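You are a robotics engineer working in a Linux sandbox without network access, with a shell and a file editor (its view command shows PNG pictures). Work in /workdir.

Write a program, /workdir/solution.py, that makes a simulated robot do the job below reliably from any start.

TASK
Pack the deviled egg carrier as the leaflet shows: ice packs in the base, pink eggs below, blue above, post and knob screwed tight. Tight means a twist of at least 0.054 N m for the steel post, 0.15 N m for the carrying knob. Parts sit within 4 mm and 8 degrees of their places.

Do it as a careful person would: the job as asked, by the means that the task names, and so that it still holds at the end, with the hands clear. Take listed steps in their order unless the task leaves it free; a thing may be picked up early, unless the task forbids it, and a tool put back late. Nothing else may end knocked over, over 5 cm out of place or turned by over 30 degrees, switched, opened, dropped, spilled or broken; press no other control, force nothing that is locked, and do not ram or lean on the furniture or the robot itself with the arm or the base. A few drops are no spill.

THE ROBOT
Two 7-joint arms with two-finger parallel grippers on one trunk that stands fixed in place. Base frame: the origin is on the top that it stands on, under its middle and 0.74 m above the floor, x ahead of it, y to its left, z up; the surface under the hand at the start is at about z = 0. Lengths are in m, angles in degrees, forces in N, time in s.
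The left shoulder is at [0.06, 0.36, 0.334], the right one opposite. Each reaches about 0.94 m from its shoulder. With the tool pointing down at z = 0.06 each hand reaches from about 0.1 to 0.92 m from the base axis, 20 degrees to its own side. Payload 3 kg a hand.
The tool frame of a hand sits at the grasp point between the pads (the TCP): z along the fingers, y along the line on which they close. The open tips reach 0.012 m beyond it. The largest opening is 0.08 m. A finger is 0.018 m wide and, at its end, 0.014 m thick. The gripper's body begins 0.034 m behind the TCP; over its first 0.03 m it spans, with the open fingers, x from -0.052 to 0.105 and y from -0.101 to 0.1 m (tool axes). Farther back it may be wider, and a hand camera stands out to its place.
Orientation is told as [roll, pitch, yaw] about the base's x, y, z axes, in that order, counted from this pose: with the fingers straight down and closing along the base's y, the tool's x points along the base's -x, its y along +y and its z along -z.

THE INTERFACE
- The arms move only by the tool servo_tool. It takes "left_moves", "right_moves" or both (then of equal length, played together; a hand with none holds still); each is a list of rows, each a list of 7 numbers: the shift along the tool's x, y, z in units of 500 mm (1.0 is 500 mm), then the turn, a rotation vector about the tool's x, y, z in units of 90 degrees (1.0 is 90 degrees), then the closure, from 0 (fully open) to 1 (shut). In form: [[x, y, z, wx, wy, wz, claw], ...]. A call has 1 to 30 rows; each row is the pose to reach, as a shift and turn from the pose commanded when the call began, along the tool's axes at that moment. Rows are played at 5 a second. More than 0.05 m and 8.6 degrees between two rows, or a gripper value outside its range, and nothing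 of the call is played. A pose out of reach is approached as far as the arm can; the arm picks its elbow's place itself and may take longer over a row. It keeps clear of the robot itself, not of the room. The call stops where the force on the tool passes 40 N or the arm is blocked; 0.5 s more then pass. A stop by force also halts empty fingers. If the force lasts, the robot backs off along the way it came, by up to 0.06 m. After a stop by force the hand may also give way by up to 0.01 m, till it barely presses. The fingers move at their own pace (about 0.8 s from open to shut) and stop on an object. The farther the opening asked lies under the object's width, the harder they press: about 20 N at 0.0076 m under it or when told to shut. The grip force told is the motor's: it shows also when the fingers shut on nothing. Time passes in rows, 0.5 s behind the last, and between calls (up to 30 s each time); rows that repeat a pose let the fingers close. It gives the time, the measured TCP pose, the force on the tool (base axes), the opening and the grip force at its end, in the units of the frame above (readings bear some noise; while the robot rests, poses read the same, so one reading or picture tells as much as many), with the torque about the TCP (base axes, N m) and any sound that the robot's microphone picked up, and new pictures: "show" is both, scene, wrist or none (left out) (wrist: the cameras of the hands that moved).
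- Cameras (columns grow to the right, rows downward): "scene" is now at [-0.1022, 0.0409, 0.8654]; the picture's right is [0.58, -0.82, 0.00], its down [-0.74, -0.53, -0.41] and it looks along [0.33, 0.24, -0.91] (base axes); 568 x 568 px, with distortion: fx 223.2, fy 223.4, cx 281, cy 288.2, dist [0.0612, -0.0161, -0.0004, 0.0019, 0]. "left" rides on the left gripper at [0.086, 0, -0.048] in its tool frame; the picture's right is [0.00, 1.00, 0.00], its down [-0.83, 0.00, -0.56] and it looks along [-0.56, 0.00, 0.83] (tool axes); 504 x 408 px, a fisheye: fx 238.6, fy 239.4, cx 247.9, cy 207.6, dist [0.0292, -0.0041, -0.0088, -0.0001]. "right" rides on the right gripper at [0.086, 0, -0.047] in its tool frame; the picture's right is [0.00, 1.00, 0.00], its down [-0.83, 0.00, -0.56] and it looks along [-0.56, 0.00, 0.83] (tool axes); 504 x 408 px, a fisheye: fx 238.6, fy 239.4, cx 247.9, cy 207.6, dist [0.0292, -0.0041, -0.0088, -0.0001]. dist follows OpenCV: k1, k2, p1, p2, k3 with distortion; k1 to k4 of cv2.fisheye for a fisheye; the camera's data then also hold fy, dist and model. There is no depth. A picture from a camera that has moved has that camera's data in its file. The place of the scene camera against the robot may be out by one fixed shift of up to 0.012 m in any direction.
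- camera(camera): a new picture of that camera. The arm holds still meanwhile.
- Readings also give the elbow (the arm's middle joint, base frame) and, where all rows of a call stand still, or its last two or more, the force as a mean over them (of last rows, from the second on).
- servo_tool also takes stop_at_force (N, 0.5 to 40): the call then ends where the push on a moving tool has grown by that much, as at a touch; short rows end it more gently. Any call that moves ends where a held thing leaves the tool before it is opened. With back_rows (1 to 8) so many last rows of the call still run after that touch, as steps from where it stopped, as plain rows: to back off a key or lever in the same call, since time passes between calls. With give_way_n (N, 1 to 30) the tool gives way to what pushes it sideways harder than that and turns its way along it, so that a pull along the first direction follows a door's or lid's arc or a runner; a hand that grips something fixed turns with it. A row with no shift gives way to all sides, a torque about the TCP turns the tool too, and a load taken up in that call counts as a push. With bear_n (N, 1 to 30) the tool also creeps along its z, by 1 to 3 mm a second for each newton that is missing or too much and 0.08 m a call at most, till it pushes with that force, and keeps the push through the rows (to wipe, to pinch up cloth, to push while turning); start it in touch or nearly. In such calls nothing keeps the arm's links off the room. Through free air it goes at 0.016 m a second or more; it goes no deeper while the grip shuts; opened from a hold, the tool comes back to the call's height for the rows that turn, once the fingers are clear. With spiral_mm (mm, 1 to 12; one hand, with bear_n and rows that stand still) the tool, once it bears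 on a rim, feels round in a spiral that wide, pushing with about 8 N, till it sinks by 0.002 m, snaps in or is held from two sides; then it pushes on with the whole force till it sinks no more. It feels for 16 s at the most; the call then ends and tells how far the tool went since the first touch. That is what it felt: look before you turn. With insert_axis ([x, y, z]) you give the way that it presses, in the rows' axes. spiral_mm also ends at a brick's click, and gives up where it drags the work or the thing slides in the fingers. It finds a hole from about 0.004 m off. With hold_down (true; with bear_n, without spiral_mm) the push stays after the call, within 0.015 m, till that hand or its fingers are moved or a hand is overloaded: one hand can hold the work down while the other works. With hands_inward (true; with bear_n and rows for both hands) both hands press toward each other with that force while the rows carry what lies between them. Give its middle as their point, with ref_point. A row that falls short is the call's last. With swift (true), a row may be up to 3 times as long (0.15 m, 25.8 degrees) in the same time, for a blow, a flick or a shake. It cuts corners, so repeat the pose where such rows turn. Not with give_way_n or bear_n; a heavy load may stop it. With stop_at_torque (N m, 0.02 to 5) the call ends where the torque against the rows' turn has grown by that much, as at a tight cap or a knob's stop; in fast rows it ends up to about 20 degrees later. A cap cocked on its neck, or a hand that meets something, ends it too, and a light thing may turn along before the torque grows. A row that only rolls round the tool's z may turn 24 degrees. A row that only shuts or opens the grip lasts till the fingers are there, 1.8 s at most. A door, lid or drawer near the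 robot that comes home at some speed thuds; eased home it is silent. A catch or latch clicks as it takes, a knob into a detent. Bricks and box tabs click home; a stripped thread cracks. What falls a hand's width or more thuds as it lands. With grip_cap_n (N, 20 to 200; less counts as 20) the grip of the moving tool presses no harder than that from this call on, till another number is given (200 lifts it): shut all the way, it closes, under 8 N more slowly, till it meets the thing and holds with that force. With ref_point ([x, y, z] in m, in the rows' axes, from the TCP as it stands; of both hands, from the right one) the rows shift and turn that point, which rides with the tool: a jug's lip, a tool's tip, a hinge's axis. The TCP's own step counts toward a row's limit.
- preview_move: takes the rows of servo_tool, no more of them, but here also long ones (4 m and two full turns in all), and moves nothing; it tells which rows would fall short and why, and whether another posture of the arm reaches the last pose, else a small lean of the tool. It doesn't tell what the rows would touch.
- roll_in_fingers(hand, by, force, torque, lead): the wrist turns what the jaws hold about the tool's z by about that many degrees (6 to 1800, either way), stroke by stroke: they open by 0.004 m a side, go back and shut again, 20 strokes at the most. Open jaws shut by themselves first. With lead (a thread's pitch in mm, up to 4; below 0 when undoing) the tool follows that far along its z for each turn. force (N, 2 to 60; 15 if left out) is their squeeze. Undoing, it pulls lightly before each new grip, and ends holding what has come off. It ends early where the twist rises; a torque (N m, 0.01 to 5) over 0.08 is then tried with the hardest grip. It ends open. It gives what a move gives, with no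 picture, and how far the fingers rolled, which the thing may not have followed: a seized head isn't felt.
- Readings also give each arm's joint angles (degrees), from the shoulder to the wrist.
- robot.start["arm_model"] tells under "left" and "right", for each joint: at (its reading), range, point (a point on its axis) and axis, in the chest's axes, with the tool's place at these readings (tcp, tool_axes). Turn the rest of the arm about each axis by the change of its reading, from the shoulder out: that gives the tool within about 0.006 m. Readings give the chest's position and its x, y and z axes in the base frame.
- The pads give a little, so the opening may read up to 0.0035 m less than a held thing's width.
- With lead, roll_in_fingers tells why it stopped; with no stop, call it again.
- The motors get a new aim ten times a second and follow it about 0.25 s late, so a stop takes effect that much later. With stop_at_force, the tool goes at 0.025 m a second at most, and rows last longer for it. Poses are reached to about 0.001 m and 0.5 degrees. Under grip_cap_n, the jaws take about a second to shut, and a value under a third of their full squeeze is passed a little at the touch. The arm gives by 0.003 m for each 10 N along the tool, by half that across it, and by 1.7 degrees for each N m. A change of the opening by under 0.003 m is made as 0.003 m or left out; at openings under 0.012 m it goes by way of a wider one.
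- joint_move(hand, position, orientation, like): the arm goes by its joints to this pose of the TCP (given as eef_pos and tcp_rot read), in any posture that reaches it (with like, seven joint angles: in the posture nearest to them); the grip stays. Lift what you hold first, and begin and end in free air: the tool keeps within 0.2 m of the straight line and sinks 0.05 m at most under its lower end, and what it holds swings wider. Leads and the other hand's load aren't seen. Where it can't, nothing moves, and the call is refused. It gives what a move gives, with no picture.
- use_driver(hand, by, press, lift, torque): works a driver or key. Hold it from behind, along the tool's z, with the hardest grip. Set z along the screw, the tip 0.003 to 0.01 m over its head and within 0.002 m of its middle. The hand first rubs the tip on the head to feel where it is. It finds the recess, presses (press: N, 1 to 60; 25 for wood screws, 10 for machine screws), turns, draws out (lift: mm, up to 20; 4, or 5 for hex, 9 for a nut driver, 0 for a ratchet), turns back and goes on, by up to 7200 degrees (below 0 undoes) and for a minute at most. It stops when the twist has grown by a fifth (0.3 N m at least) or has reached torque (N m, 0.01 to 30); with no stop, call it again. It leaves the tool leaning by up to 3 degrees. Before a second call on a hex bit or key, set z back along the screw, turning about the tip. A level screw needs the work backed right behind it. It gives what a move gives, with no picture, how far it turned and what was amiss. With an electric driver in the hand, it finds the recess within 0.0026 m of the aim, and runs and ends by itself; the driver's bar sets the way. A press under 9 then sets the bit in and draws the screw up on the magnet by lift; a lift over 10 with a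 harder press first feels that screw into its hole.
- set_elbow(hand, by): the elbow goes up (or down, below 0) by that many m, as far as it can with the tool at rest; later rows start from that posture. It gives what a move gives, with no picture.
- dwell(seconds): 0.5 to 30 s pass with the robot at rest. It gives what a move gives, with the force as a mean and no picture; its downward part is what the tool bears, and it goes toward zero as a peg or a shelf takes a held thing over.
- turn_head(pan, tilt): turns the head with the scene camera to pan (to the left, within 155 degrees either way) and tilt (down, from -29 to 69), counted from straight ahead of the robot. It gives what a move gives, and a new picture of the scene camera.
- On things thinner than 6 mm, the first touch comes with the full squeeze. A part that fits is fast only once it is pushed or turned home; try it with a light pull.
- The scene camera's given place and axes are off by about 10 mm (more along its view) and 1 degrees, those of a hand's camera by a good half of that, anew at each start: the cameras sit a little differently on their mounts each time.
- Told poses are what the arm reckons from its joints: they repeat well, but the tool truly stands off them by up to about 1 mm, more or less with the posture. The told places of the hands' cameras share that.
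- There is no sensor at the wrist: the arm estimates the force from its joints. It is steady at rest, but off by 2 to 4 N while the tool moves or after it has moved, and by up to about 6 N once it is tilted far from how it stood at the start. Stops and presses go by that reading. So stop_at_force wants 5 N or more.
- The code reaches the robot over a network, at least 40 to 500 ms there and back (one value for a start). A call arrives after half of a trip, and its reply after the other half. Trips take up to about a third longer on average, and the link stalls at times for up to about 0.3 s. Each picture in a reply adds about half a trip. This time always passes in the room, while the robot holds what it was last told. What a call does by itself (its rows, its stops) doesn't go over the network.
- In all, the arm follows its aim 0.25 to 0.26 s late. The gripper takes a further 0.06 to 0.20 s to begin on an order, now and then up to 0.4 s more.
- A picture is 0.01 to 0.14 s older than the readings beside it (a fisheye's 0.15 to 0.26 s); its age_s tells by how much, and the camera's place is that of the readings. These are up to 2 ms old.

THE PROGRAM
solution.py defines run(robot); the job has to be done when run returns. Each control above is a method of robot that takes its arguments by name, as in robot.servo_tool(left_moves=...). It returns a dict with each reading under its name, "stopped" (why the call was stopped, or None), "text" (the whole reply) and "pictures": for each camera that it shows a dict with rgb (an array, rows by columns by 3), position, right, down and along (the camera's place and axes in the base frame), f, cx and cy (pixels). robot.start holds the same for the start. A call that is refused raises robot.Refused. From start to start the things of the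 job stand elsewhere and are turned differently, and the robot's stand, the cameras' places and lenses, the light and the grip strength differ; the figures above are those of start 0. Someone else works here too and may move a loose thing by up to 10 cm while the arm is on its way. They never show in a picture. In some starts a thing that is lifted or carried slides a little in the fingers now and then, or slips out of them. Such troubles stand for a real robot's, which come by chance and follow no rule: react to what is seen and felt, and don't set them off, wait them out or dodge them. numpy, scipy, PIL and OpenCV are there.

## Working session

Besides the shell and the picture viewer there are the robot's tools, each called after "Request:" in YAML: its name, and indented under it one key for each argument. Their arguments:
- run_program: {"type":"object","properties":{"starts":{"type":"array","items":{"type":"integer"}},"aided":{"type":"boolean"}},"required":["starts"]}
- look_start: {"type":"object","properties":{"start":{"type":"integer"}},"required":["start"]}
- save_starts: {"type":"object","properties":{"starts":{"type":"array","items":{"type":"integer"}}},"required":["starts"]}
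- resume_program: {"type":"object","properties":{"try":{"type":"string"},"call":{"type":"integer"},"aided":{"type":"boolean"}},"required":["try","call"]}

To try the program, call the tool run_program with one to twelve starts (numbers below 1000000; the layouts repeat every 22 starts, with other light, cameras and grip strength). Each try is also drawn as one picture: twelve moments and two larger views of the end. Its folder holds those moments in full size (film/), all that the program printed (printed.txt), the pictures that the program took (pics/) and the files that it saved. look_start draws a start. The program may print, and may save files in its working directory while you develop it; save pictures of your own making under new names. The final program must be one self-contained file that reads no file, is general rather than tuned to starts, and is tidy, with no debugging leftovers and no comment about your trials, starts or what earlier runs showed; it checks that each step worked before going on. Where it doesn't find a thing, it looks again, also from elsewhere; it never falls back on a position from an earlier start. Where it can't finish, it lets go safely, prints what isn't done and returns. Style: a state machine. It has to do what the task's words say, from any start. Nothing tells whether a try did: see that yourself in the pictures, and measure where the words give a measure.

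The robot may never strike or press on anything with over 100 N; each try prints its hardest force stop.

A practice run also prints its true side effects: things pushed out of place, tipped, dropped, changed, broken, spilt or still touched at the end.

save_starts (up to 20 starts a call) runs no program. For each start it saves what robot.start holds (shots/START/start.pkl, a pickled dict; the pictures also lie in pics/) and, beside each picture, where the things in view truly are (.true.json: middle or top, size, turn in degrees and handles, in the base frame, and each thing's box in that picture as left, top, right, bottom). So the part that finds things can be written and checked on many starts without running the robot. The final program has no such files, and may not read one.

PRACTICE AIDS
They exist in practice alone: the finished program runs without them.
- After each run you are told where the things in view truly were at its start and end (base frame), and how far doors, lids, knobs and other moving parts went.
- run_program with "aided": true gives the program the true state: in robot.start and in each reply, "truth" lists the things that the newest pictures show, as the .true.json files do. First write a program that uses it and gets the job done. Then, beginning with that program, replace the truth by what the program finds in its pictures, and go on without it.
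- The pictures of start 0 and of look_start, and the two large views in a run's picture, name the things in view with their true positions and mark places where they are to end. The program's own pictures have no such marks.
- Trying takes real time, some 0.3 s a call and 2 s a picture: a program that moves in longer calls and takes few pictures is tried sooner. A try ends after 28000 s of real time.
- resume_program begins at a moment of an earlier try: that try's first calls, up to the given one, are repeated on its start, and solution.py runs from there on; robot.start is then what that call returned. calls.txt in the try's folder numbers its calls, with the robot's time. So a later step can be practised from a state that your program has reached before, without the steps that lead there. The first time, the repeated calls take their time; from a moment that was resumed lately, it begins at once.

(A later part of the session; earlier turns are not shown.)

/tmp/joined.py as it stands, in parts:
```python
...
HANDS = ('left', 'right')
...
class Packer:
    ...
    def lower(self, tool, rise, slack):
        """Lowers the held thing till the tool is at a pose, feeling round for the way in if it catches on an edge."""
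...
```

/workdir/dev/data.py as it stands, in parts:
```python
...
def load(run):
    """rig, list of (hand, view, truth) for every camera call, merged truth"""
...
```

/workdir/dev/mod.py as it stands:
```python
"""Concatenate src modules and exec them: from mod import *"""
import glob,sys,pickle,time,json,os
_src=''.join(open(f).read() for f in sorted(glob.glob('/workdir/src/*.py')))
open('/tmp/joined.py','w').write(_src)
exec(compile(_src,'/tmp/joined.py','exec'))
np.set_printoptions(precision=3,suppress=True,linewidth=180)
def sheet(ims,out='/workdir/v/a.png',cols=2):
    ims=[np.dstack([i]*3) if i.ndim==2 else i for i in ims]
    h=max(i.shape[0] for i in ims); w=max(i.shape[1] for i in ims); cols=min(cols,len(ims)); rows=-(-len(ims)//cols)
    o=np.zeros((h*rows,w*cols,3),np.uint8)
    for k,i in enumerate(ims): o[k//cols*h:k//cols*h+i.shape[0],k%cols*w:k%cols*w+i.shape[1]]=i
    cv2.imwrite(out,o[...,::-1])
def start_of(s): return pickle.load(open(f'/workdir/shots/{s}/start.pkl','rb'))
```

```bash
cd /workdir && cat > dev/calls.py <<'EOF'
import sys; sys.path.insert(0,'/workdir/dev')
from mod import *
def rundir(a): return sorted(glob.glob(f'/workdir/runs/*{a}'))[-1]
def getlog(a): return pickle.load(open(rundir(a)+'/log.pkl','rb'))
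def show(log,a,b):
    h='left'
    for i in range(a,min(b+1,len(log))):
        n,k,r=log[i]
        if isinstance(r,str): print(i,n,'REFUSED',r[:200]); continue
        h=k.get('hand') or (k.get('camera') if k.get('camera') in HANDS else None) or ('left' if 'left_moves' in k else 'right' if 'right_moves' in k else h)
        ex=''
        if n=='servo_tool': m=k[h+'_moves']; ex=f"{len(m)}r {np.round(np.array(m[-1][:3])*500).astype(int).tolist()} w{(1-m[-1][6])*80:.0f} "+' '.join(f'{x[:4]}{y}' for x,y in k.items() if 'moves' not in x)
        g=lambda key:r[h+'_'+key]
        print(i,f"{r['time']:.0f}",n[:5],h[0],ex,'p',np.round(np.array(g('eef_pos'))*1000,1).tolist(),g('tcp_rot'),'F',g('ft_force'),f"w{g('gripper_width')*1000:.1f} g{g('grip_force')}",(r['stopped'] or '')[:90] if r.get('stopped') else '',[x for x in r['text'].split('\n') if 'sound' in x.lower() or 'heard' in x.lower()] or '')
if __name__=='__main__': show(getlog(sys.argv[1]),int(sys.argv[2]),int(sys.argv[3]))
EOF
cut -c1-150 runs/027_start0/notes.txt | head -14; python3 dev/calls.py 027_start0 30 37;  cut -c1-130 runs/027_start7/notes.txt | head -48
```

```text
  28    45 s  PLAN left ice pack at [ 0.469  0.419 -0.   ] lean 0 width 0.029 cost 3.8 
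  34    64 s  trouble in take: the fingers met something on their way down
  62   108 s  PLAN left ice pack at [ 0.47   0.419 -0.   ] lean 0 width 0.029 cost 3.0 
  76   141 s  ice pack let go 2.3 mm short
  77   141 s     off by [1.5 0.3 0.5] mm, turned 2.5, tilted 1.1
  77   141 s  PLAN left ice pack at [ 0.415  0.417 -0.   ] lean 15 width 0.029 cost 2.7 
  92   166 s  ice pack let go -0.0 mm short
  93   166 s     off by [-5.  -0.5 -0.2] mm, turned -1.0, tilted 1.5
  93   166 s  PLAN left blue egg at [0.42  0.536 0.   ] lean 0 width 0.054 cost 1.3 to [0.475 0.765]
 101   178 s  trouble in take: the lift was stopped: stopped in row 1 (left hand): the held thing left the tool; the commanded pose is now the measure
 133   228 s  PLAN left blue egg at [0.421 0.536 0.   ] lean 0 width 0.054 cost 1.3 to [0.535 0.735]
 143   250 s  trouble in take: the lift was stopped: stopped in row 1 (left hand): the held thing left the tool; the commanded pose is now the measure
 175   301 s  PLAN left blue egg at [ 0.421  0.534 -0.   ] lean 0 width 0.054 cost 1.5 to [0.535 0.735]
 193   334 s  blue egg (moved) let go 0.3 mm short
30 57 servo l 1r [0, 0, 0] w45  p [420.0, 330.2, 600.2] [0.1, 0.2, 0.0] F [-0.4, 0.1, -1.6] w45.0 g0.1  
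31 60 joint l  p [468.8, 444.3, 96.5] [0.0, -0.1, 90.2] F [0.3, 0.0, 1.1] w45.0 g0.0  
  27    45 s  PLAN right ice pack at [ 0.133  0.12  -0.   ] lean 15 width 0.029 cost 1.1 
  42    77 s  ice pack let go 1.6 mm short
  43    77 s     off by [-0.2 -1.2  0.3] mm, turned 0.1, tilted 1.0
  43    77 s  PLAN right ice pack at [ 0.474  0.146 -0.   ] lean 12 width 0.029 cost 1.7 
  58    99 s  ice pack let go 2.1 mm short
  59    99 s     off by [-7.2 -1.7  1.4] mm, turned -1.3, tilted 0.8
  59    99 s  PLAN left pink egg at [0.417 0.252 0.008] lean 46 width 0.053 cost 2.7 to [0.475 0.18 ]
  77   132 s  pink egg (moved) let go -0.1 mm short
  78   132 s  PLAN left blue egg at [0.151 0.248 0.   ] lean 45 width 0.054 cost 3.9 to [ 0.145 -0.015]
  86   148 s  trouble in take: the blue egg has slipped out of the fingers
 114   196 s  PLAN left blue egg at [0.152 0.247 0.   ] lean 45 width 0.054 cost 3.8 to [ 0.145 -0.015]
 134   236 s  blue egg (moved) let go -0.0 mm short
 135   236 s  PLAN right tray at [ 0.433 -0.043  0.001] lean 0 width 0.021 cost 0.2 
 155   271 s  lower tray let go 4.2 mm short
 156   271 s     off by [ 0.5 -0.3  3.9] mm, turned -0.6, tilted 1.8
 156   271 s  PLAN right pink egg at [0.41  0.096 0.   ] lean 0 width 0.041 cost 0.8 
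 172   298 s  pink egg let go 1.4 mm short
 173   298 s     off by [0.7 1.3 1.6] mm, turned -0.4, tilted 2.2
 173   298 s  PLAN left pink egg at [ 0.475  0.179 -0.   ] lean 0 width 0.041 cost 0.7 
 189   326 s  pink egg let go 1.6 mm short
 190   326 s     off by [-1.4  0.7  0.2] mm, turned -1.3, tilted 3.9
 190   326 s  PLAN left pink egg at [ 0.423  0.519 -0.   ] lean 0 width 0.041 cost 1.4 
 197   339 s  trouble in take: the pink egg has slipped out of the fingers
 224   387 s  not found: pink egg
 251   438 s  not found: pink egg
 278   490 s  not found: pink egg
 278   490 s  PLAN left pink egg at [ 0.31   0.496 -0.   ] lean 15 width 0.054 cost 2.7 
 295   526 s  pink egg let go 0.4 mm short
 296   526 s     off by [ 0.1 -0.8  1.2] mm, turned -1.1, tilted 1.0
 296   526 s  trouble in choose: no way is found to bring the pink egg to its place
 323   573 s  PLAN right pink egg at [0.422 0.33  0.009] lean 0 width 0.054 cost 1.4 
 339   604 s  pink egg let go -0.1 mm short
 340   604 s     off by [-0.1 -0.4  0.2] mm, turned 0.7, tilted 0.4
 340   604 s  PLAN right post at [ 0.262 -0.171  0.004] lean 15 width 0.011 cost 0.5 
 354   628 s  post let go 1.0 mm short
 361   686 s     None
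 364   723 s     the twist at the wrist rose to the torque asked for
 368   729 s  post turned tight, twist 0.37 N m
 371   733 s  PLAN right tray at [ 0.269 -0.036  0.001] lean 12 width 0.021 cost 1.4 
 381   749 s  trouble in put: the base is not where it was
 415   808 s  PLAN right tray at [ 0.269 -0.037  0.001] lean 12 width 0.021 cost 1.4 
 425   828 s  trouble in put: the base is not where it was
 460   890 s  PLAN right tray at [ 0.269 -0.037  0.001] lean 12 width 0.021 cost 1.4 
 470   910 s  trouble in put: the base is not where it was
 505   971 s  PLAN right tray at [ 0.268 -0.037  0.001] lean 12 width 0.021 cost 1.4 
 515   991 s  trouble in put: the base is not where it was
 550  1052 s  PLAN right tray at [ 0.268 -0.037  0.001] lean 12 width 0.021 cost 1.4 
 560  1072 s  trouble in put: the base is not where it wasTraceback (most recent call last):
  File "/workdir/dev/calls.py", line 15, in <module>
    if __name__=='__main__': show(getlog(sys.argv[1]),int(sys.argv[2]),int(sys.argv[3]))
                             ~~~~^^^^^^^^^^^^^^^^^^^^^^^^^^^^^^^^^^^^^^^^^^^^^^^^^^^^^^^
  File "/workdir/dev/calls.py", line 14, in show
    print(i,f"{r['time']:.0f}",n[:5],h[0],ex,'p',np.round(np.array(g('eef_pos'))*1000,1).tolist(),g('tcp_rot'),'F',g('ft_force'),f"w{g('gripper_width')*1000:.1f} g{g('grip_force')}",(r['stopped'] or '')[:90] if r.get('stopped') else '',[x for x in r['text'].split('\n') if 'sound' in x.lower() or 'heard' in x.lower()] or '')
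               ~^^^^^^^^
KeyError: 'time'
```

```bash
cd /workdir && python3 - <<'EOF'
s=open('dev/calls.py').read()
s=s.replace("        h=k.get('hand')","        if n=='camera': print(i,'cam'); continue\n        h=k.get('hand')")
s=s.replace("(r['stopped'] or '')[:90] if r.get('stopped') else '',[x for x in r['text'].split('\\n') if 'sound' in x.lower() or 'heard' in x.lower()] or '')","(r['stopped'] or '')[:70] if r.get('stopped') else '',[x[:80] for x in r['text'].split('\\n') if not x.startswith(('left','right','chest','head','time','taken','hardest','stops so','stopped')) and x.strip()] or '')")
open('dev/calls.py','w').write(s)
EOF
python3 dev/calls.py 027_start0 33 34; python3 dev/calls.py 027_start0 97 101; python3 dev/calls.py 027_start0 139 143; python3 dev/calls.py 027_start0 181 188; echo;  python3 dev/calls.py 027_start7 82 86; python3 dev/calls.py 027_start7 161 166;  python3 dev/calls.py 027_start7 193 197; tail -9 runs/027_start0/notes.txt | cut -c1-120
```

```text
33 62 joint l  p [469.5, 445.6, 57.0] [0.0, -0.1, 90.1] F [0.6, 0.2, -0.1] w45.0 g0.1  
34 64 servo l 3r [0, 0, 35] w45 stop7.0 p [470.0, 445.9, 26.8] [-0.5, -0.1, 89.6] F [0.3, -0.6, -0.6] w45.0 g0.1 stopped in row 3 (left hand): the force on the tool changed by as much 
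97 173 joint l  p [420.2, 537.5, 55.0] [0.0, 0.0, 82.6] F [0.0, 1.0, -0.3] w66.7 g0.0  
98 175 servo l 3r [1, 0, 35] w67 stop7.0 p [419.5, 536.2, 19.8] [0.0, 0.0, 82.6] F [0.4, 0.0, 1.1] w66.7 g0.0  
99 176 servo l 1r [0, 0, 0] w48 grip30.0 p [419.5, 536.3, 19.9] [0.0, 0.0, 82.6] F [0.5, 0.3, 1.1] w48.8 g2.2  
100 177 servo l 1r [0, 0, 0] w45 grip30.0 p [419.6, 536.3, 19.9] [0.0, 0.0, 82.6] F [0.4, 0.2, 1.2] w45.0 g6.9  
101 178 servo l 5r [0, 0, -40] w45  p [419.7, 536.2, 26.4] [0.0, -0.1, 82.6] F [-0.6, -0.2, -1.7] w40.1 g9.7 stopped in row 1 (left hand): the held thing left the tool; the comman 
139 245 servo l 3r [0, 0, 35] w67 stop7.0 p [421.3, 538.1, 19.6] [0.1, 0.0, 90.9] F [1.0, 0.2, 0.8] w67.1 g0.2  
140 247 servo l 1r [0, 0, 0] w48 grip30.0 p [421.4, 538.1, 19.7] [0.1, 0.0, 90.9] F [0.8, 0.1, 0.9] w47.9 g0.1  
141 248 servo l 1r [0, 0, 0] w45 grip30.0 p [421.4, 538.1, 19.6] [0.1, 0.0, 90.9] F [1.1, 0.2, 1.0] w44.8 g1.7 stopped in row 1 (left hand): the held thing left the tool; the comman 
142 250 servo l 1r [0, 0, 0] w42 grip30.0 p [421.4, 538.1, 19.6] [0.1, 0.0, 90.9] F [1.1, 0.3, 0.9] w42.6 g3.2  
143 250 servo l 5r [0, 0, -40] w42  p [421.5, 538.3, 26.0] [0.0, 0.0, 90.9] F [0.4, 0.0, -1.4] w42.8 g5.7 stopped in row 1 (left hand): the held thing left the tool; the comman 
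181 319 servo l 3r [0, 0, 35] w67 stop7.0 p [422.1, 535.7, 19.6] [-0.2, -0.2, 84.5] F [0.2, 0.0, 1.7] w66.9 g0.0  
182 320 servo l 1r [0, 0, 0] w48 grip30.0 p [422.2, 535.6, 19.7] [-0.2, -0.2, 84.5] F [0.5, -0.1, 1.8] w48.3 g0.2  
183 321 servo l 1r [0, 0, 0] w45 grip30.0 p [422.1, 535.6, 19.7] [-0.2, -0.2, 84.5] F [0.5, 0.0, 1.6] w45.0 g1.7  
184 322 servo l 1r [0, 0, 0] w42 grip30.0 p [422.1, 535.6, 19.7] [-0.2, -0.2, 84.5] F [0.5, -0.2, 1.6] w42.6 g3.1  
185 324 servo l 5r [0, 0, -40] w42  p [422.3, 536.1, 60.0] [-0.2, -0.2, 84.5] F [-1.1, 0.2, -2.3] w42.4 g3.1  
186 325 joint l  p [485.1, 735.1, 99.6] [-0.1, 0.1, 89.8] F [-1.2, 0.4, -1.0] w42.4 g3.0  
187 327 joint l  p [535.5, 735.0, 59.9] [0.0, 0.2, 90.2] F [-2.1, 0.1, -0.5] w42.4 g2.8  
188 cam

82 cam
83 142 joint l  p [164.4, 226.1, 44.4] [0.2, 45.2, -62.7] F [-0.7, 0.7, -0.3] w67.2 g0.1  
84 144 servo l 3r [0, 0, 35] w67 stop7.0 p [152.2, 248.1, 20.4] [0.0, 44.7, -62.4] F [-0.5, -0.7, 0.0] w67.2 g0.1  
85 146 servo l 1r [0, 0, 0] w48 grip30.0 p [152.2, 248.1, 20.4] [0.0, 44.7, -62.4] F [-0.5, -0.7, 0.1] w46.0 g3.2 stopped in row 1 (left hand): the held thing left the tool; the comman 
86 148 servo l 5r [28, 0, -28] w48  p [152.0, 248.1, 60.5] [0.0, 44.5, -62.3] F [-0.3, 0.8, -1.9] w48.3 g0.0  
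161 281 servo r 3r [0, 1, 36] w54 stop7.0 p [408.5, 96.6, 20.1] [-0.1, -0.2, 151.2] F [1.5, -1.3, -2.8] w53.8 g0.0  
162 283 servo r 1r [0, 0, 0] w35 grip30.0 p [408.5, 96.4, 20.2] [-0.1, -0.2, 151.2] F [1.6, -1.2, -2.7] w35.5 g2.6  
163 284 servo r 1r [0, 0, 0] w32 grip30.0 p [408.5, 96.4, 20.2] [-0.1, -0.2, 151.2] F [1.5, -1.4, -2.7] w31.7 g6.9 stopped in row 1 (right hand): the held thing left the tool; the comma 
164 286 servo r 5r [0, 0, -40] w32  p [408.1, 97.0, 59.5] [-0.1, -0.2, 151.2] F [0.7, -1.0, -0.6] w31.7 g6.9  
165 287 joint r  p [407.6, 97.2, 210.2] [-0.1, -0.1, 151.2] F [-0.5, -1.5, -4.9] w31.7 g7.1  
166 290 joint r  p [260.6, 183.2, 99.4] [0.0, 0.0, 89.7] F [0.4, 0.2, -1.7] w31.7 g7.1  
193 cam
194 333 joint l  p [423.0, 519.5, 55.0] [-0.1, 0.1, 61.0] F [-0.1, 0.3, 1.1] w54.4 g0.0  
195 336 servo l 3r [0, 0, 35] w54 stop7.0 p [422.1, 519.8, 20.0] [-0.1, 0.0, 61.1] F [-0.4, 0.6, 0.2] w54.4 g0.0  
196 337 servo l 1r [0, 0, 0] w35 grip30.0 p [421.9, 519.7, 19.9] [-0.1, 0.0, 60.6] F [-0.6, 0.3, 0.9] w29.4 g12.4 stopped in row 1 (left hand): the held thing left the tool; the comman 
197 339 servo l 5r [0, 0, -40] w35  p [421.6, 519.4, 59.5] [-0.1, 0.0, 60.5] F [0.9, 0.2, 0.0] w35.1 g1.0  
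 194   334 s  PLAN left base at [ 0.301  0.433 -0.   ] lean 20 width 0.024 cost 0.6 to [0.41 0.45]
 200   342 s  trouble in take: the fingers met something on their way down
 227   386 s  PLAN left base at [ 0.301  0.433 -0.001] lean 20 width 0.024 cost 0.6 to [0.41 0.45]
 232   400 s  trouble in take: the fingers met something on their way down
 259   443 s  PLAN left base at [ 0.302  0.432 -0.001] lean 20 width 0.024 cost 0.5 to [0.41 0.45]
 264   458 s  trouble in take: the fingers met something on their way down
 291   502 s  PLAN left base at [ 0.302  0.432 -0.001] lean 20 width 0.024 cost 0.6 to [0.41 0.45]
 296   517 s  trouble in take: the fingers met something on their way down
 296   517 s  not done: lower tray, pink egg, pink egg, pink egg, pink egg, post, upper tray, blue egg, blue egg, blue e
```

```bash
cd /workdir && ls && wc -l src/*.py dev/*.py && cat build.sh && cat src/f_rig.py src/j_job.py
```

```text
build.sh
dev
pics
runs
shots
show_truth.py
solution.py
src
start0
up.py
v
worlds
   208 src/a_arm.py
   157 src/b_room.py
   168 src/c_view.py
    65 src/d_parts.py
   188 src/e_find.py
   115 src/f_rig.py
   120 src/g_table.py
   291 src/h_plan.py
   115 src/i_steps.py
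   373 src/j_job.py
    32 dev/ba0.py
    16 dev/calls.py
    47 dev/cam.py
    33 dev/data.py
    48 dev/kin.py
    36 dev/kin_part.py
    13 dev/lay.py
     7 dev/mkworld.py
    17 dev/mock.py
    33 dev/mock2.py
    13 dev/mod.py
    27 dev/p1.py
     4 dev/p10.py
    27 dev/p11.py
    19 dev/p12.py
     7 dev/p13.py
    16 dev/p14.py
    14 dev/p15.py
    15 dev/p2.py
    24 dev/p3.py
    23 dev/p4.py
    30 dev/p5.py
    13 dev/p6.py
    50 dev/p7.py
    20 dev/p8.py
    18 dev/p9.py
    88 dev/plib.py
    50 dev/rec.py
    55 dev/s1.py
     9 dev/t_cal.py
    15 dev/t_cand.py
    18 dev/t_close.py
    19 dev/t_err.py
    24 dev/t_find.py
    18 dev/t_job.py
    26 dev/t_plan.py
    45 dev/t_shape.py
     8 dev/t_wall.py
    14 dev/t_wood.py
    17 dev/t_world.py
  2808 total
#!/bin/sh
cd /workdir; if [ "$1" = final ]; then cat src/*.py > solution.py; else cat src/*.py dev/rec.py > solution.py; fi; python3 -m pyflakes solution.py 2>/dev/null; python3 -c "import ast;ast.parse(open('solution.py').read())"; wc -l solution.py


# ---------------------------------------------------------------------------------------------------------------------
# The robot's controls
# ---------------------------------------------------------------------------------------------------------------------

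FULL_OPENING = .08
TOUCH = 7.


class Trouble(Exception):
    """A step did not go as planned."""


class Rig:
    """The robot's controls in terms of poses, and its latest readings."""

    def __init__(self, robot):
        self.robot, self.state = robot, dict(robot.start)
        self.cameras = {name: Camera() for name in HANDS + ('scene',)}
        self.asked = {hand: self.opening(hand) for hand in HANDS}
        self.mounts = {}
        for hand in HANDS:
            picture, frame = robot.start['pictures'][hand], np.eye(4)
            frame[:3] = np.array([picture[key] for key in ('right', 'down', 'along', 'position')]).T
            self.mounts[hand] = np.linalg.inv(self.tool(hand)) @ frame

    def call(self, name, **arguments):
        try:
            reply = getattr(self.robot, name)(**arguments)
        except self.robot.Refused as refusal:
            raise Trouble(f'{name} was refused: {refusal}') from refusal
        self.state.update(reply)
        return reply

    def tool(self, hand):
        roll, pitch, yaw = self.state[hand + '_tcp_rot']
        return pose(*self.state[hand + '_eef_pos'], yaw, pitch, roll) @ DOWN

    def joints(self, hand):
        return np.array(self.state[hand + '_joint angles'], float)

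    def opening(self, hand):
        return float(self.state[hand + '_gripper_width'])

    def grip_force(self, hand):
        return float(self.state[hand + '_grip_force'])

    def twist(self, hand):
        """The torque about the upright with which the work resists a clockwise turn."""
        return float(self.state[hand + '_moment'][2])

    def view_of(self, name, picture):
        parts = [TRUNK_BALLS]
        for hand in HANDS:
            if hand == name:
                parts += [arm_balls(hand, link_frames(hand, self.joints(hand)), (0, 1, 2, 3)),
                          placed_balls(self.tool(hand), finger_balls(self.opening(hand))) - (0, 0, 0, .005)]
            else:
                parts.append(whole_arm(hand, self.joints(hand)))
        return View(picture, self.cameras[name], np.vstack(parts) + (0, 0, 0, .008))

    def look(self, name):
        return self.view_of(name, self.call('camera', camera=name)['pictures'][name])

    def aim(self, hand, target, heading, lean, distance):
        """The tool pose at which the hand's camera looks at a point."""
        tool = pose(yaw=heading) @ DOWN @ pose(pitch=lean)
        return shifted(tool, target - (tool @ self.mounts[hand] @ (0, 0, distance, 1))[:3])

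    def swing(self, hand, goal, splits=3):
        """Goes straight in joint space, in pieces so short that the arm has no cause to seek a way of its own."""
        start = self.joints(hand)
        track = tool_at(hand, np.linspace(start, goal, 13))[:, :3, 3]
        bow = np.linalg.norm(track - np.linspace(track[0], track[-1], 13), axis=1).max()
        if not splits or (bow < .12 and track[:, 2].min() > track[[0, -1], 2].min() - .03):
            tool = tool_at(hand, goal) @ DOWN
            try:
                reply = self.call('joint_move', hand=hand, position=tool[:3, 3].tolist(), like=goal.tolist(),
                                  orientation=Rotation.from_matrix(tool[:3, :3]).as_euler('xyz', True).tolist())
            except Trouble:
                if not splits:
                    raise
            else:
                if reply['stopped']:
                    raise Trouble(f'the {hand} arm was stopped on its way: {reply["stopped"]}')
                return
        self.swing(hand, (start + goal) / 2, splits - 1)
        self.swing(hand, goal, splits - 1)

    def glide(self, hand, tool):
        """Goes a short way through free air, in the posture that the arm has."""
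        joints = nearest_posture(hand, tool, self.joints(hand), 45)
        if joints is None:
            self.slide(hand, [tool], stop_at_force=TOUCH)
        else:
            self.swing(hand, joints)

    def slide(self, hand, goals, step=.015, opening=None, **options):
        """Moves the tool straight from pose to pose. Tells why it was stopped, if it was."""
        if opening is not None:
            self.asked[hand] = float(np.clip(opening, 0, FULL_OPENING))
        start = last = self.tool(hand)
        rows = []
        for goal in goals:
            count = int(max(np.linalg.norm((goal - last)[:3, 3]) / step, turn_between(last, goal) / 7)) + 1
            for move in np.linalg.inv(start) @ between(last, goal, np.arange(1, count + 1) / count):
                turn = Rotation.from_matrix(move[:3, :3]).as_rotvec()
                rows.append([*(move[:3, 3] / .5).tolist(), *(turn * 2 / np.pi).tolist(),
                             1 - self.asked[hand] / FULL_OPENING])
            last = goal
        return self.call('servo_tool', **{hand + '_moves': rows}, **options)['stopped']

    def set_opening(self, hand, opening, **options):
        self.slide(hand, [self.tool(hand)], opening=opening, **options)


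# ---------------------------------------------------------------------------------------------------------------------
# The state machine
# ---------------------------------------------------------------------------------------------------------------------

PARKING = {'left': (.42, .33, .6), 'right': (.42, -.5, .6)}
# The survey's views: x, share of the way across an arm's strip of the table, turn, lean and distance of the camera.
SURVEY = ((.2, 1, 0, 32, .4), (.42, 1, -70, 15, .36), (.36, .5, -150, 15, .4),
          (.2, 0, -60, 30, .38), (.42, 0, 70, 15, .36), (.5, .5, 0, 0, .36))
TRIES = 6
FIRM_GRIP = 30.
EGG_GRIP = 3.
THREAD_PITCH_MM = 1.25
IN_HAND = np.array([.003, .0015, .003, .005, .06, .04])


@dataclass(frozen=True)
class Thread:
    turns: int       # full turns after which it must have come home
    stop: float      # the twist in N m at which the running-in ends
    extra: float     # the further turn that makes it tight


THREADS = {POST: Thread(8, .1, 40), KNOB: Thread(12, .3, 70)}


class Packer:
    """Each state is a method that returns the next state. Trouble in any of them leads to recover."""

    def __init__(self, robot):
        self.rig = Rig(robot)
        self.table = self.planner = self.plan = self.step = None
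        self.parked, self.tight = {}, set()
        self.holding = False
        self.failures = 0

    def run(self):
        state = self.get_bearings
        while state:
            try:
                state = state()
            except Trouble as trouble:
                self.say(f'trouble in {state.__name__}: {trouble}')
                self.failures += 1
                if state == self.give_up:
                    return
                state = self.recover if self.failures < TRIES and self.planner else self.give_up

    def say(self, words):
        print(f'{self.rig.state["time"]:5.0f} s  {words}')

    # States ----------------------------------------------------------------------------------------------------------

    def get_bearings(self):
        """Finds the walls, before any arm moves."""
        rig = self.rig
        views = [rig.view_of(hand, rig.state['pictures'][hand]) for hand in HANDS]
        for pan in (None, 35, 0, 65):
            if pan is not None:
                views.append(rig.view_of('scene', rig.call('turn_head', pan=pan, tilt=60)['pictures']['scene']))
            learn_wood(views)
            walls = find_walls(views)
            if walls is not None:
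                break
        else:
            raise Trouble('the walls are not to be seen')
        self.table = Table(walls - .012)
        for hand in HANDS:
            self.parked[hand] = Space(hand, self.table.walls, []).free_postures(pose(*PARKING[hand]) @ DOWN, .01)[0]
        self.planner = Planner(self.table, self.parked)
        return self.survey

    def survey(self):
        """Looks over the table with both hand cameras, and again from other sides while something is missing."""
        table, views = self.table, []
        for round_ in range(3):
            views += self.look_round(round_)
            if not table.stack:
                calibrate(views)
                for view in views:
                    view.aim()
                learn_wood(views)
                walls = find_walls(views)
                table.walls = table.walls if walls is None else walls
            missing = take_stock(views, table)
            if not missing:
                break
            self.say('not found: ' + ', '.join(kind.name for kind in missing))
        if not table.stack:
            raise Trouble('the base is not to be found')
        return self.choose

    def choose(self):
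        top = self.table.stack[-1]
        if top.kind in THREADS and top not in self.tight:
            return self.screw
        if len(self.table.stack) > len(STEPS):
            return self.finish
        self.plan, self.step = next_move(self.planner, {hand: self.rig.joints(hand) for hand in HANDS})
        if self.plan is None:
            raise Trouble(f'no way is found to bring the {STEPS[len(self.table.stack) - 1].name} to its place')
        return self.take

    def take(self):
        """Looks at the thing from close by, then grips and lifts it."""
        rig, table, plan = self.rig, self.table, self.plan
        hand, thing, handling = plan.hand, plan.thing, HANDLING[plan.thing.kind]
        self.reach(hand, plan.take.hover, plan.grip.width + handling.play)
        seen = min(table.lying(BLOCK), key=lambda block: apart(block.frame, thing.frame)) if thing.kind is POST else thing
        change = self.look_for(seen, [rig.look(hand)], FLAT if tilt_of(seen.frame) < 1 else FREE / 4)
        if seen is not thing:
            table.note(thing, change @ thing.frame)
        tool = change @ plan.take.tool
        if apart(tool, plan.take.tool) > .006 or turn_between(tool, plan.take.tool) > 12:
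            return self.choose
        self.approach(hand, tool)
        self.grip(hand, thing, plan.grip.width)
        self.holding = True
        self.lift(handling.rise)
        return self.put

    def put(self):
        """Carries the thing to its goal, aims by one picture of both, lowers it and lets go."""
        rig, table, plan, step = self.rig, self.table, self.plan, self.step
        hand, thing = plan.hand, plan.thing
        in_tool = np.linalg.inv(plan.grip.tool)
        self.travel(hand, plan.put.raised, self.planner.loaded_space(hand, thing, in_tool, plan.grip.width))
        self.check_hold()
        table.note(thing, rig.tool(hand) @ in_tool)
        view, aim = rig.look(hand), plan.put.tool @ in_tool
        if step:
            aim = self.look_for(table.stack[step.guide], [view]) @ aim
        pivot = pose(*plan.grip.tool[:3, 3], yaw_of(plan.grip.tool @ pose(yaw=90)) - 90)
        held = sighted(thing, [view], table, IN_HAND * (1, 1, 1, 1, 1, 1 if thing.kind.turns else .001), pivot)
        if held is not None:
            in_tool = np.linalg.inv(rig.tool(hand)) @ held
        short = self.lower(aim @ np.linalg.inv(in_tool), plan.goal.rise, step.slack if step else .006)
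        if step and thing.kind is KNOB:
            self.turn(hand, 90, bear_n=5)
        table.note(thing, aim)
        self.let_go(hand, plan.grip.width + HANDLING[thing.kind].release)
        self.say(f'{step.name if step else thing.kind.name + " (moved)"} let go {short * 1000:.1f} mm short')
        if step:
            return self.check
        table.note(thing, level(aim, 0.))
        self.look_for(thing, [rig.look(hand)])
        return self.choose

    def check(self):
        """Looks whether the thing that was let go sits in its place."""
        table, step, thing = self.table, self.step, self.plan.thing
        view, guide = self.rig.look(self.plan.hand), table.stack[step.guide]
        seat = min(free_seats(step, table), key=lambda each: apart(each, thing.frame))
        thing.frame = seat
        seat = self.look_for(guide, [view]) @ seat
        thing.frame = seat
        if thing.kind not in THREADS:
            seen = sighted(thing, [view], table, FREE / 4)
            if seen is None:
                raise Trouble(f'the {step.name} is not seen in its place')
            off = np.linalg.inv(seat) @ seen
            self.say(f'   off by {(off[:3, 3] * 1000).round(1)} mm, turned {yaw_of(off):.1f}, tilted {tilt_of(off):.1f}')
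            if thing.kind is TRAY:
                thing.frame = level(seen, seat[2, 3])
        table.loose.remove(thing)
        table.stack.append(thing)
        self.failures = 0
        return self.choose

    def screw(self):
        """Runs the post or the knob in till it stops, then turns it tight."""
        rig, table, thing = self.rig, self.table, self.table.stack[-1]
        thread, handling = THREADS[thing.kind], HANDLING[thing.kind]
        hand, grip, landing = self.planner.for_turning(thing)
        opening = grip.width + handling.play
        self.reach(hand, landing.hover, opening)
        guide = table.stack[STEPS[len(table.stack) - 2].guide]
        tool = self.look_for(guide, [rig.look(hand)]) @ landing.tool
        self.approach(hand, tool)
        for _ in range(0, thread.turns, 2):
            reply = rig.call('roll_in_fingers', hand=hand, by=720, force=15, torque=thread.stop, lead=THREAD_PITCH_MM)
            rig.asked[hand] = rig.opening(hand)
            self.say(f'   {reply["stopped"]}')
            tool[:3, 3] = rig.tool(hand)[:3, 3]
            rig.set_opening(hand, opening)
            rig.swing(hand, nearest_posture(hand, tool, landing.hover, 180))
            if reply['stopped']:
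                break
        else:
            raise Trouble(f'the {thing.kind.name} does not come home')
        self.grip(hand, thing, grip.width)
        self.turn(hand, thread.extra, bear_n=6)
        self.say(f'{thing.kind.name} turned tight, twist {rig.twist(hand):.2f} N m')
        self.let_go(hand, opening)
        self.tight.add(thing)
        self.failures = 0
        return self.choose

    def finish(self):
        for hand in HANDS:
            self.park(hand)
        self.say('the carrier is packed')

    def recover(self):
        """Puts back what is held and draws the hands clear, to look at the table afresh."""
        self.empty_hands()
        return self.survey

    def give_up(self):
        done = len(self.table.stack) - 1 if self.table and self.table.stack else 0
        undone = [f'tightening the {thing.kind.name}' for thing in (self.table.stack if done else ())
                  if thing.kind in THREADS and thing not in self.tight]
        self.say('not done: ' + ', '.join(undone + [step.name for step in STEPS[done:]]))
        if self.planner:
            self.empty_hands()
            for hand in HANDS:
                self.park(hand)

    # Going about -----------------------------------------------------------------------------------------------------

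    def free_space(self, hand, blanket=False):
        """The room for an empty hand. Under a blanket, all of the table counts as taken."""
        walls = self.table.walls
        boxes = [box(pose(.45, .3), .35, 1.2, .14), box(pose(walls[0] - .1, .3), .1, 1.2, .14, slope=STAND_SLOPE)]
        return Space(hand, walls, self.table.boxes() + (boxes if blanket or not self.table.stack else []),
                     self.rig.joints(OTHER[hand]), self.rig.opening(hand))

    def travel(self, hand, joints, space):
        way = space.route(self.rig.joints(hand), joints)
        if way is None:
            raise Trouble(f'the {hand} arm finds no free way')
        for stop in way:
            self.rig.swing(hand, stop)

    def park(self, hand):
        if np.abs(self.rig.joints(hand) - self.parked[hand]).max() > 8:
            self.travel(hand, self.parked[hand], self.free_space(hand))

    def reach(self, hand, joints, opening):
        self.park(OTHER[hand])
        if abs(self.rig.opening(hand) - opening) > .003:
            self.rig.set_opening(hand, opening)
        self.travel(hand, joints, self.free_space(hand))

    def look_round(self, round_):
        """Views of the table from above. Each round takes them from other sides."""
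        rig, views = self.rig, []
        changes = sorted(itertools.product((0, .05, .1), (0, -.05, -.1), (0, 25, -25, 50, -50), (0, -12, 12), (0, .05)),
                         key=lambda change: np.abs(change) @ (20, 20, 1 / 25, 1 / 12, 20))
        for hand, near, far, side in (('left', .2, self.table.walls[1] - .22, 1), ('right', .1, -.24, -1)):
            self.park(OTHER[hand])
            space = self.free_space(hand, blanket=True)
            for x, share, turn, lean, distance in SURVEY:
                target = np.array([x + (0, -.05, .05)[round_], near + share * (far - near), 0])
                heading = np.degrees(np.arctan2(*(target - SHOULDER[hand])[1::-1])) + side * turn + (0, 60, -60)[round_]
                for dx, dy, more_turn, more_lean, farther in changes:
                    tool = rig.aim(hand, target + (dx, dy, 0), heading + more_turn, lean + more_lean, distance + farther)
                    options = space.free_postures(tool, .01) if space.tool_gap(tool[None])[0] > .01 else []
                    options = [joints for joints in options if strain(joints) < 1.6]
                    if options:
                        joints = min(options, key=lambda each: strain(each) + np.abs(each - rig.joints(hand)).max() / 200)
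                        way = space.route(rig.joints(hand), joints)
                        if way:
                            for stop in way:
                                rig.swing(hand, stop)
                            views.append(rig.look(hand))
                            break
        return views

    def look_for(self, thing, views, doubt=FLAT):
        """Takes note of where some views show a thing, and gives the change from where it was thought to be."""
        frame = sighted(thing, views, self.table, doubt)
        if frame is None:
            raise Trouble(f'the {thing.kind.name} is not where it was')
        change = frame @ np.linalg.inv(thing.frame)
        self.table.note(thing, frame)
        return change

    # Handling --------------------------------------------------------------------------------------------------------

    def feel_to(self, hand, tool):
        """Moves the tool to a pose or till it touches something, and gives how far it stayed from that pose."""
        self.rig.slide(hand, [tool], stop_at_force=TOUCH)
        return np.linalg.norm((self.rig.tool(hand) - tool)[:3, 3])

    def approach(self, hand, tool):
        self.rig.glide(hand, tool @ pose(z=-.035))
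        if self.feel_to(hand, tool) > .004:
            raise Trouble('the fingers met something on their way down')

    def grip(self, hand, thing, width):
        """Closes the fingers: firmly on a hard thing, and on an egg only till they press lightly."""
        rig = self.rig
        if thing.kind in EGGS:
            for opening in np.arange(width - .006, .027, -.0031):
                rig.set_opening(hand, opening, grip_cap_n=FIRM_GRIP)
                if rig.grip_force(hand) > EGG_GRIP:
                    break
        else:
            rig.set_opening(hand, 0., grip_cap_n=FIRM_GRIP)
        if not self.has(hand, thing, width):
            raise Trouble(f'the fingers did not close on the {thing.kind.name}')

    def has(self, hand, thing, width):
        if thing.kind in EGGS:
            return self.rig.grip_force(hand) > EGG_GRIP / 3
        return abs(self.rig.opening(hand) - width) < .004

    def check_hold(self):
        if not self.has(self.plan.hand, self.plan.thing, self.plan.grip.width):
            self.holding = False
            raise Trouble(f'the {self.plan.thing.kind.name} has slipped out of the fingers')

    def lift(self, height):
        stopped = self.rig.slide(self.plan.hand, [shifted(self.rig.tool(self.plan.hand), (0, 0, height))], step=.01)
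        self.check_hold()
        if stopped:
            raise Trouble(f'the lift was stopped: {stopped}')

    def lower(self, tool, rise, slack):
        """Lowers the held thing till the tool is at a pose, feeling round for the way in if it catches on an edge."""
        rig, hand, thing = self.rig, self.plan.hand, self.plan.thing
        beyond = 0. if thing.kind in (*EGGS, PACK) else .003
        rig.slide(hand, [shifted(tool, (0, 0, rise))])
        ring = [radius * np.array([np.cos(turn), np.sin(turn), 0]) for radius in (.0011, .0022)
                for turn in np.radians((0, 180, 60, 240, 120, 300)) + radius * 500]
        for offset in [np.zeros(3)] + ring * (thing.kind not in (*EGGS, PACK)):
            if offset.any():
                height = rig.tool(hand)[2, 3] - tool[2, 3] + .004
                rig.slide(hand, [shifted(rig.tool(hand), (0, 0, .004)), shifted(tool, offset + (0, 0, height))])
            self.feel_to(hand, shifted(tool, offset - (0, 0, beyond)))
            self.check_hold()
            short = rig.tool(hand)[2, 3] - tool[2, 3]
            if short < slack:
                return short
        raise Trouble(f'the {thing.kind.name} does not go down into its place')

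    def turn(self, hand, degrees, **options):
        """Turns what the fingers hold clockwise about the tool's axis."""
        return self.rig.slide(hand, [self.rig.tool(hand) @ pose(yaw=degrees)], **options)

    def let_go(self, hand, opening):
        self.rig.set_opening(hand, opening)
        self.holding = False
        tool = self.rig.tool(hand)
        self.rig.slide(hand, [tool @ pose(z=-.03)], step=.01)
        self.rig.glide(hand, tool @ pose(z=-HOVER))

    def empty_hands(self):
        """Sets a held thing back where it was taken, and draws back a hand that is down among the things."""
        rig, plan = self.rig, self.plan
        if self.holding and self.has(plan.hand, plan.thing, plan.grip.width):
            hand, handling = plan.hand, HANDLING[plan.thing.kind]
            tool, clear = rig.tool(hand), tool_at(hand, plan.put.raised)
            if apart(tool, clear) < .02 and tool[2, 3] < clear[2, 3]:
                rig.slide(hand, [shifted(tool, (0, 0, clear[2, 3] - tool[2, 3]))], step=.01)
            space = self.planner.loaded_space(hand, plan.thing, np.linalg.inv(plan.grip.tool), plan.grip.width)
            self.travel(hand, plan.take.raised, space)
            self.feel_to(hand, plan.take.tool)
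            self.table.note(plan.thing, level(plan.take.tool @ np.linalg.inv(plan.grip.tool)))
            self.let_go(hand, plan.grip.width + handling.release)
        self.holding = False
        for hand in HANDS:
            if self.free_space(hand, blanket=True).tool_gap(rig.tool(hand)[None])[0] < 0:
                if rig.grip_force(hand) > EGG_GRIP / 3:
                    rig.set_opening(hand, rig.opening(hand) + .012)
                rig.slide(hand, [rig.tool(hand) @ pose(z=-.03)], stop_at_force=2 * TOUCH)
                self.park(hand)


def run(robot):
    Packer(robot).run()
```

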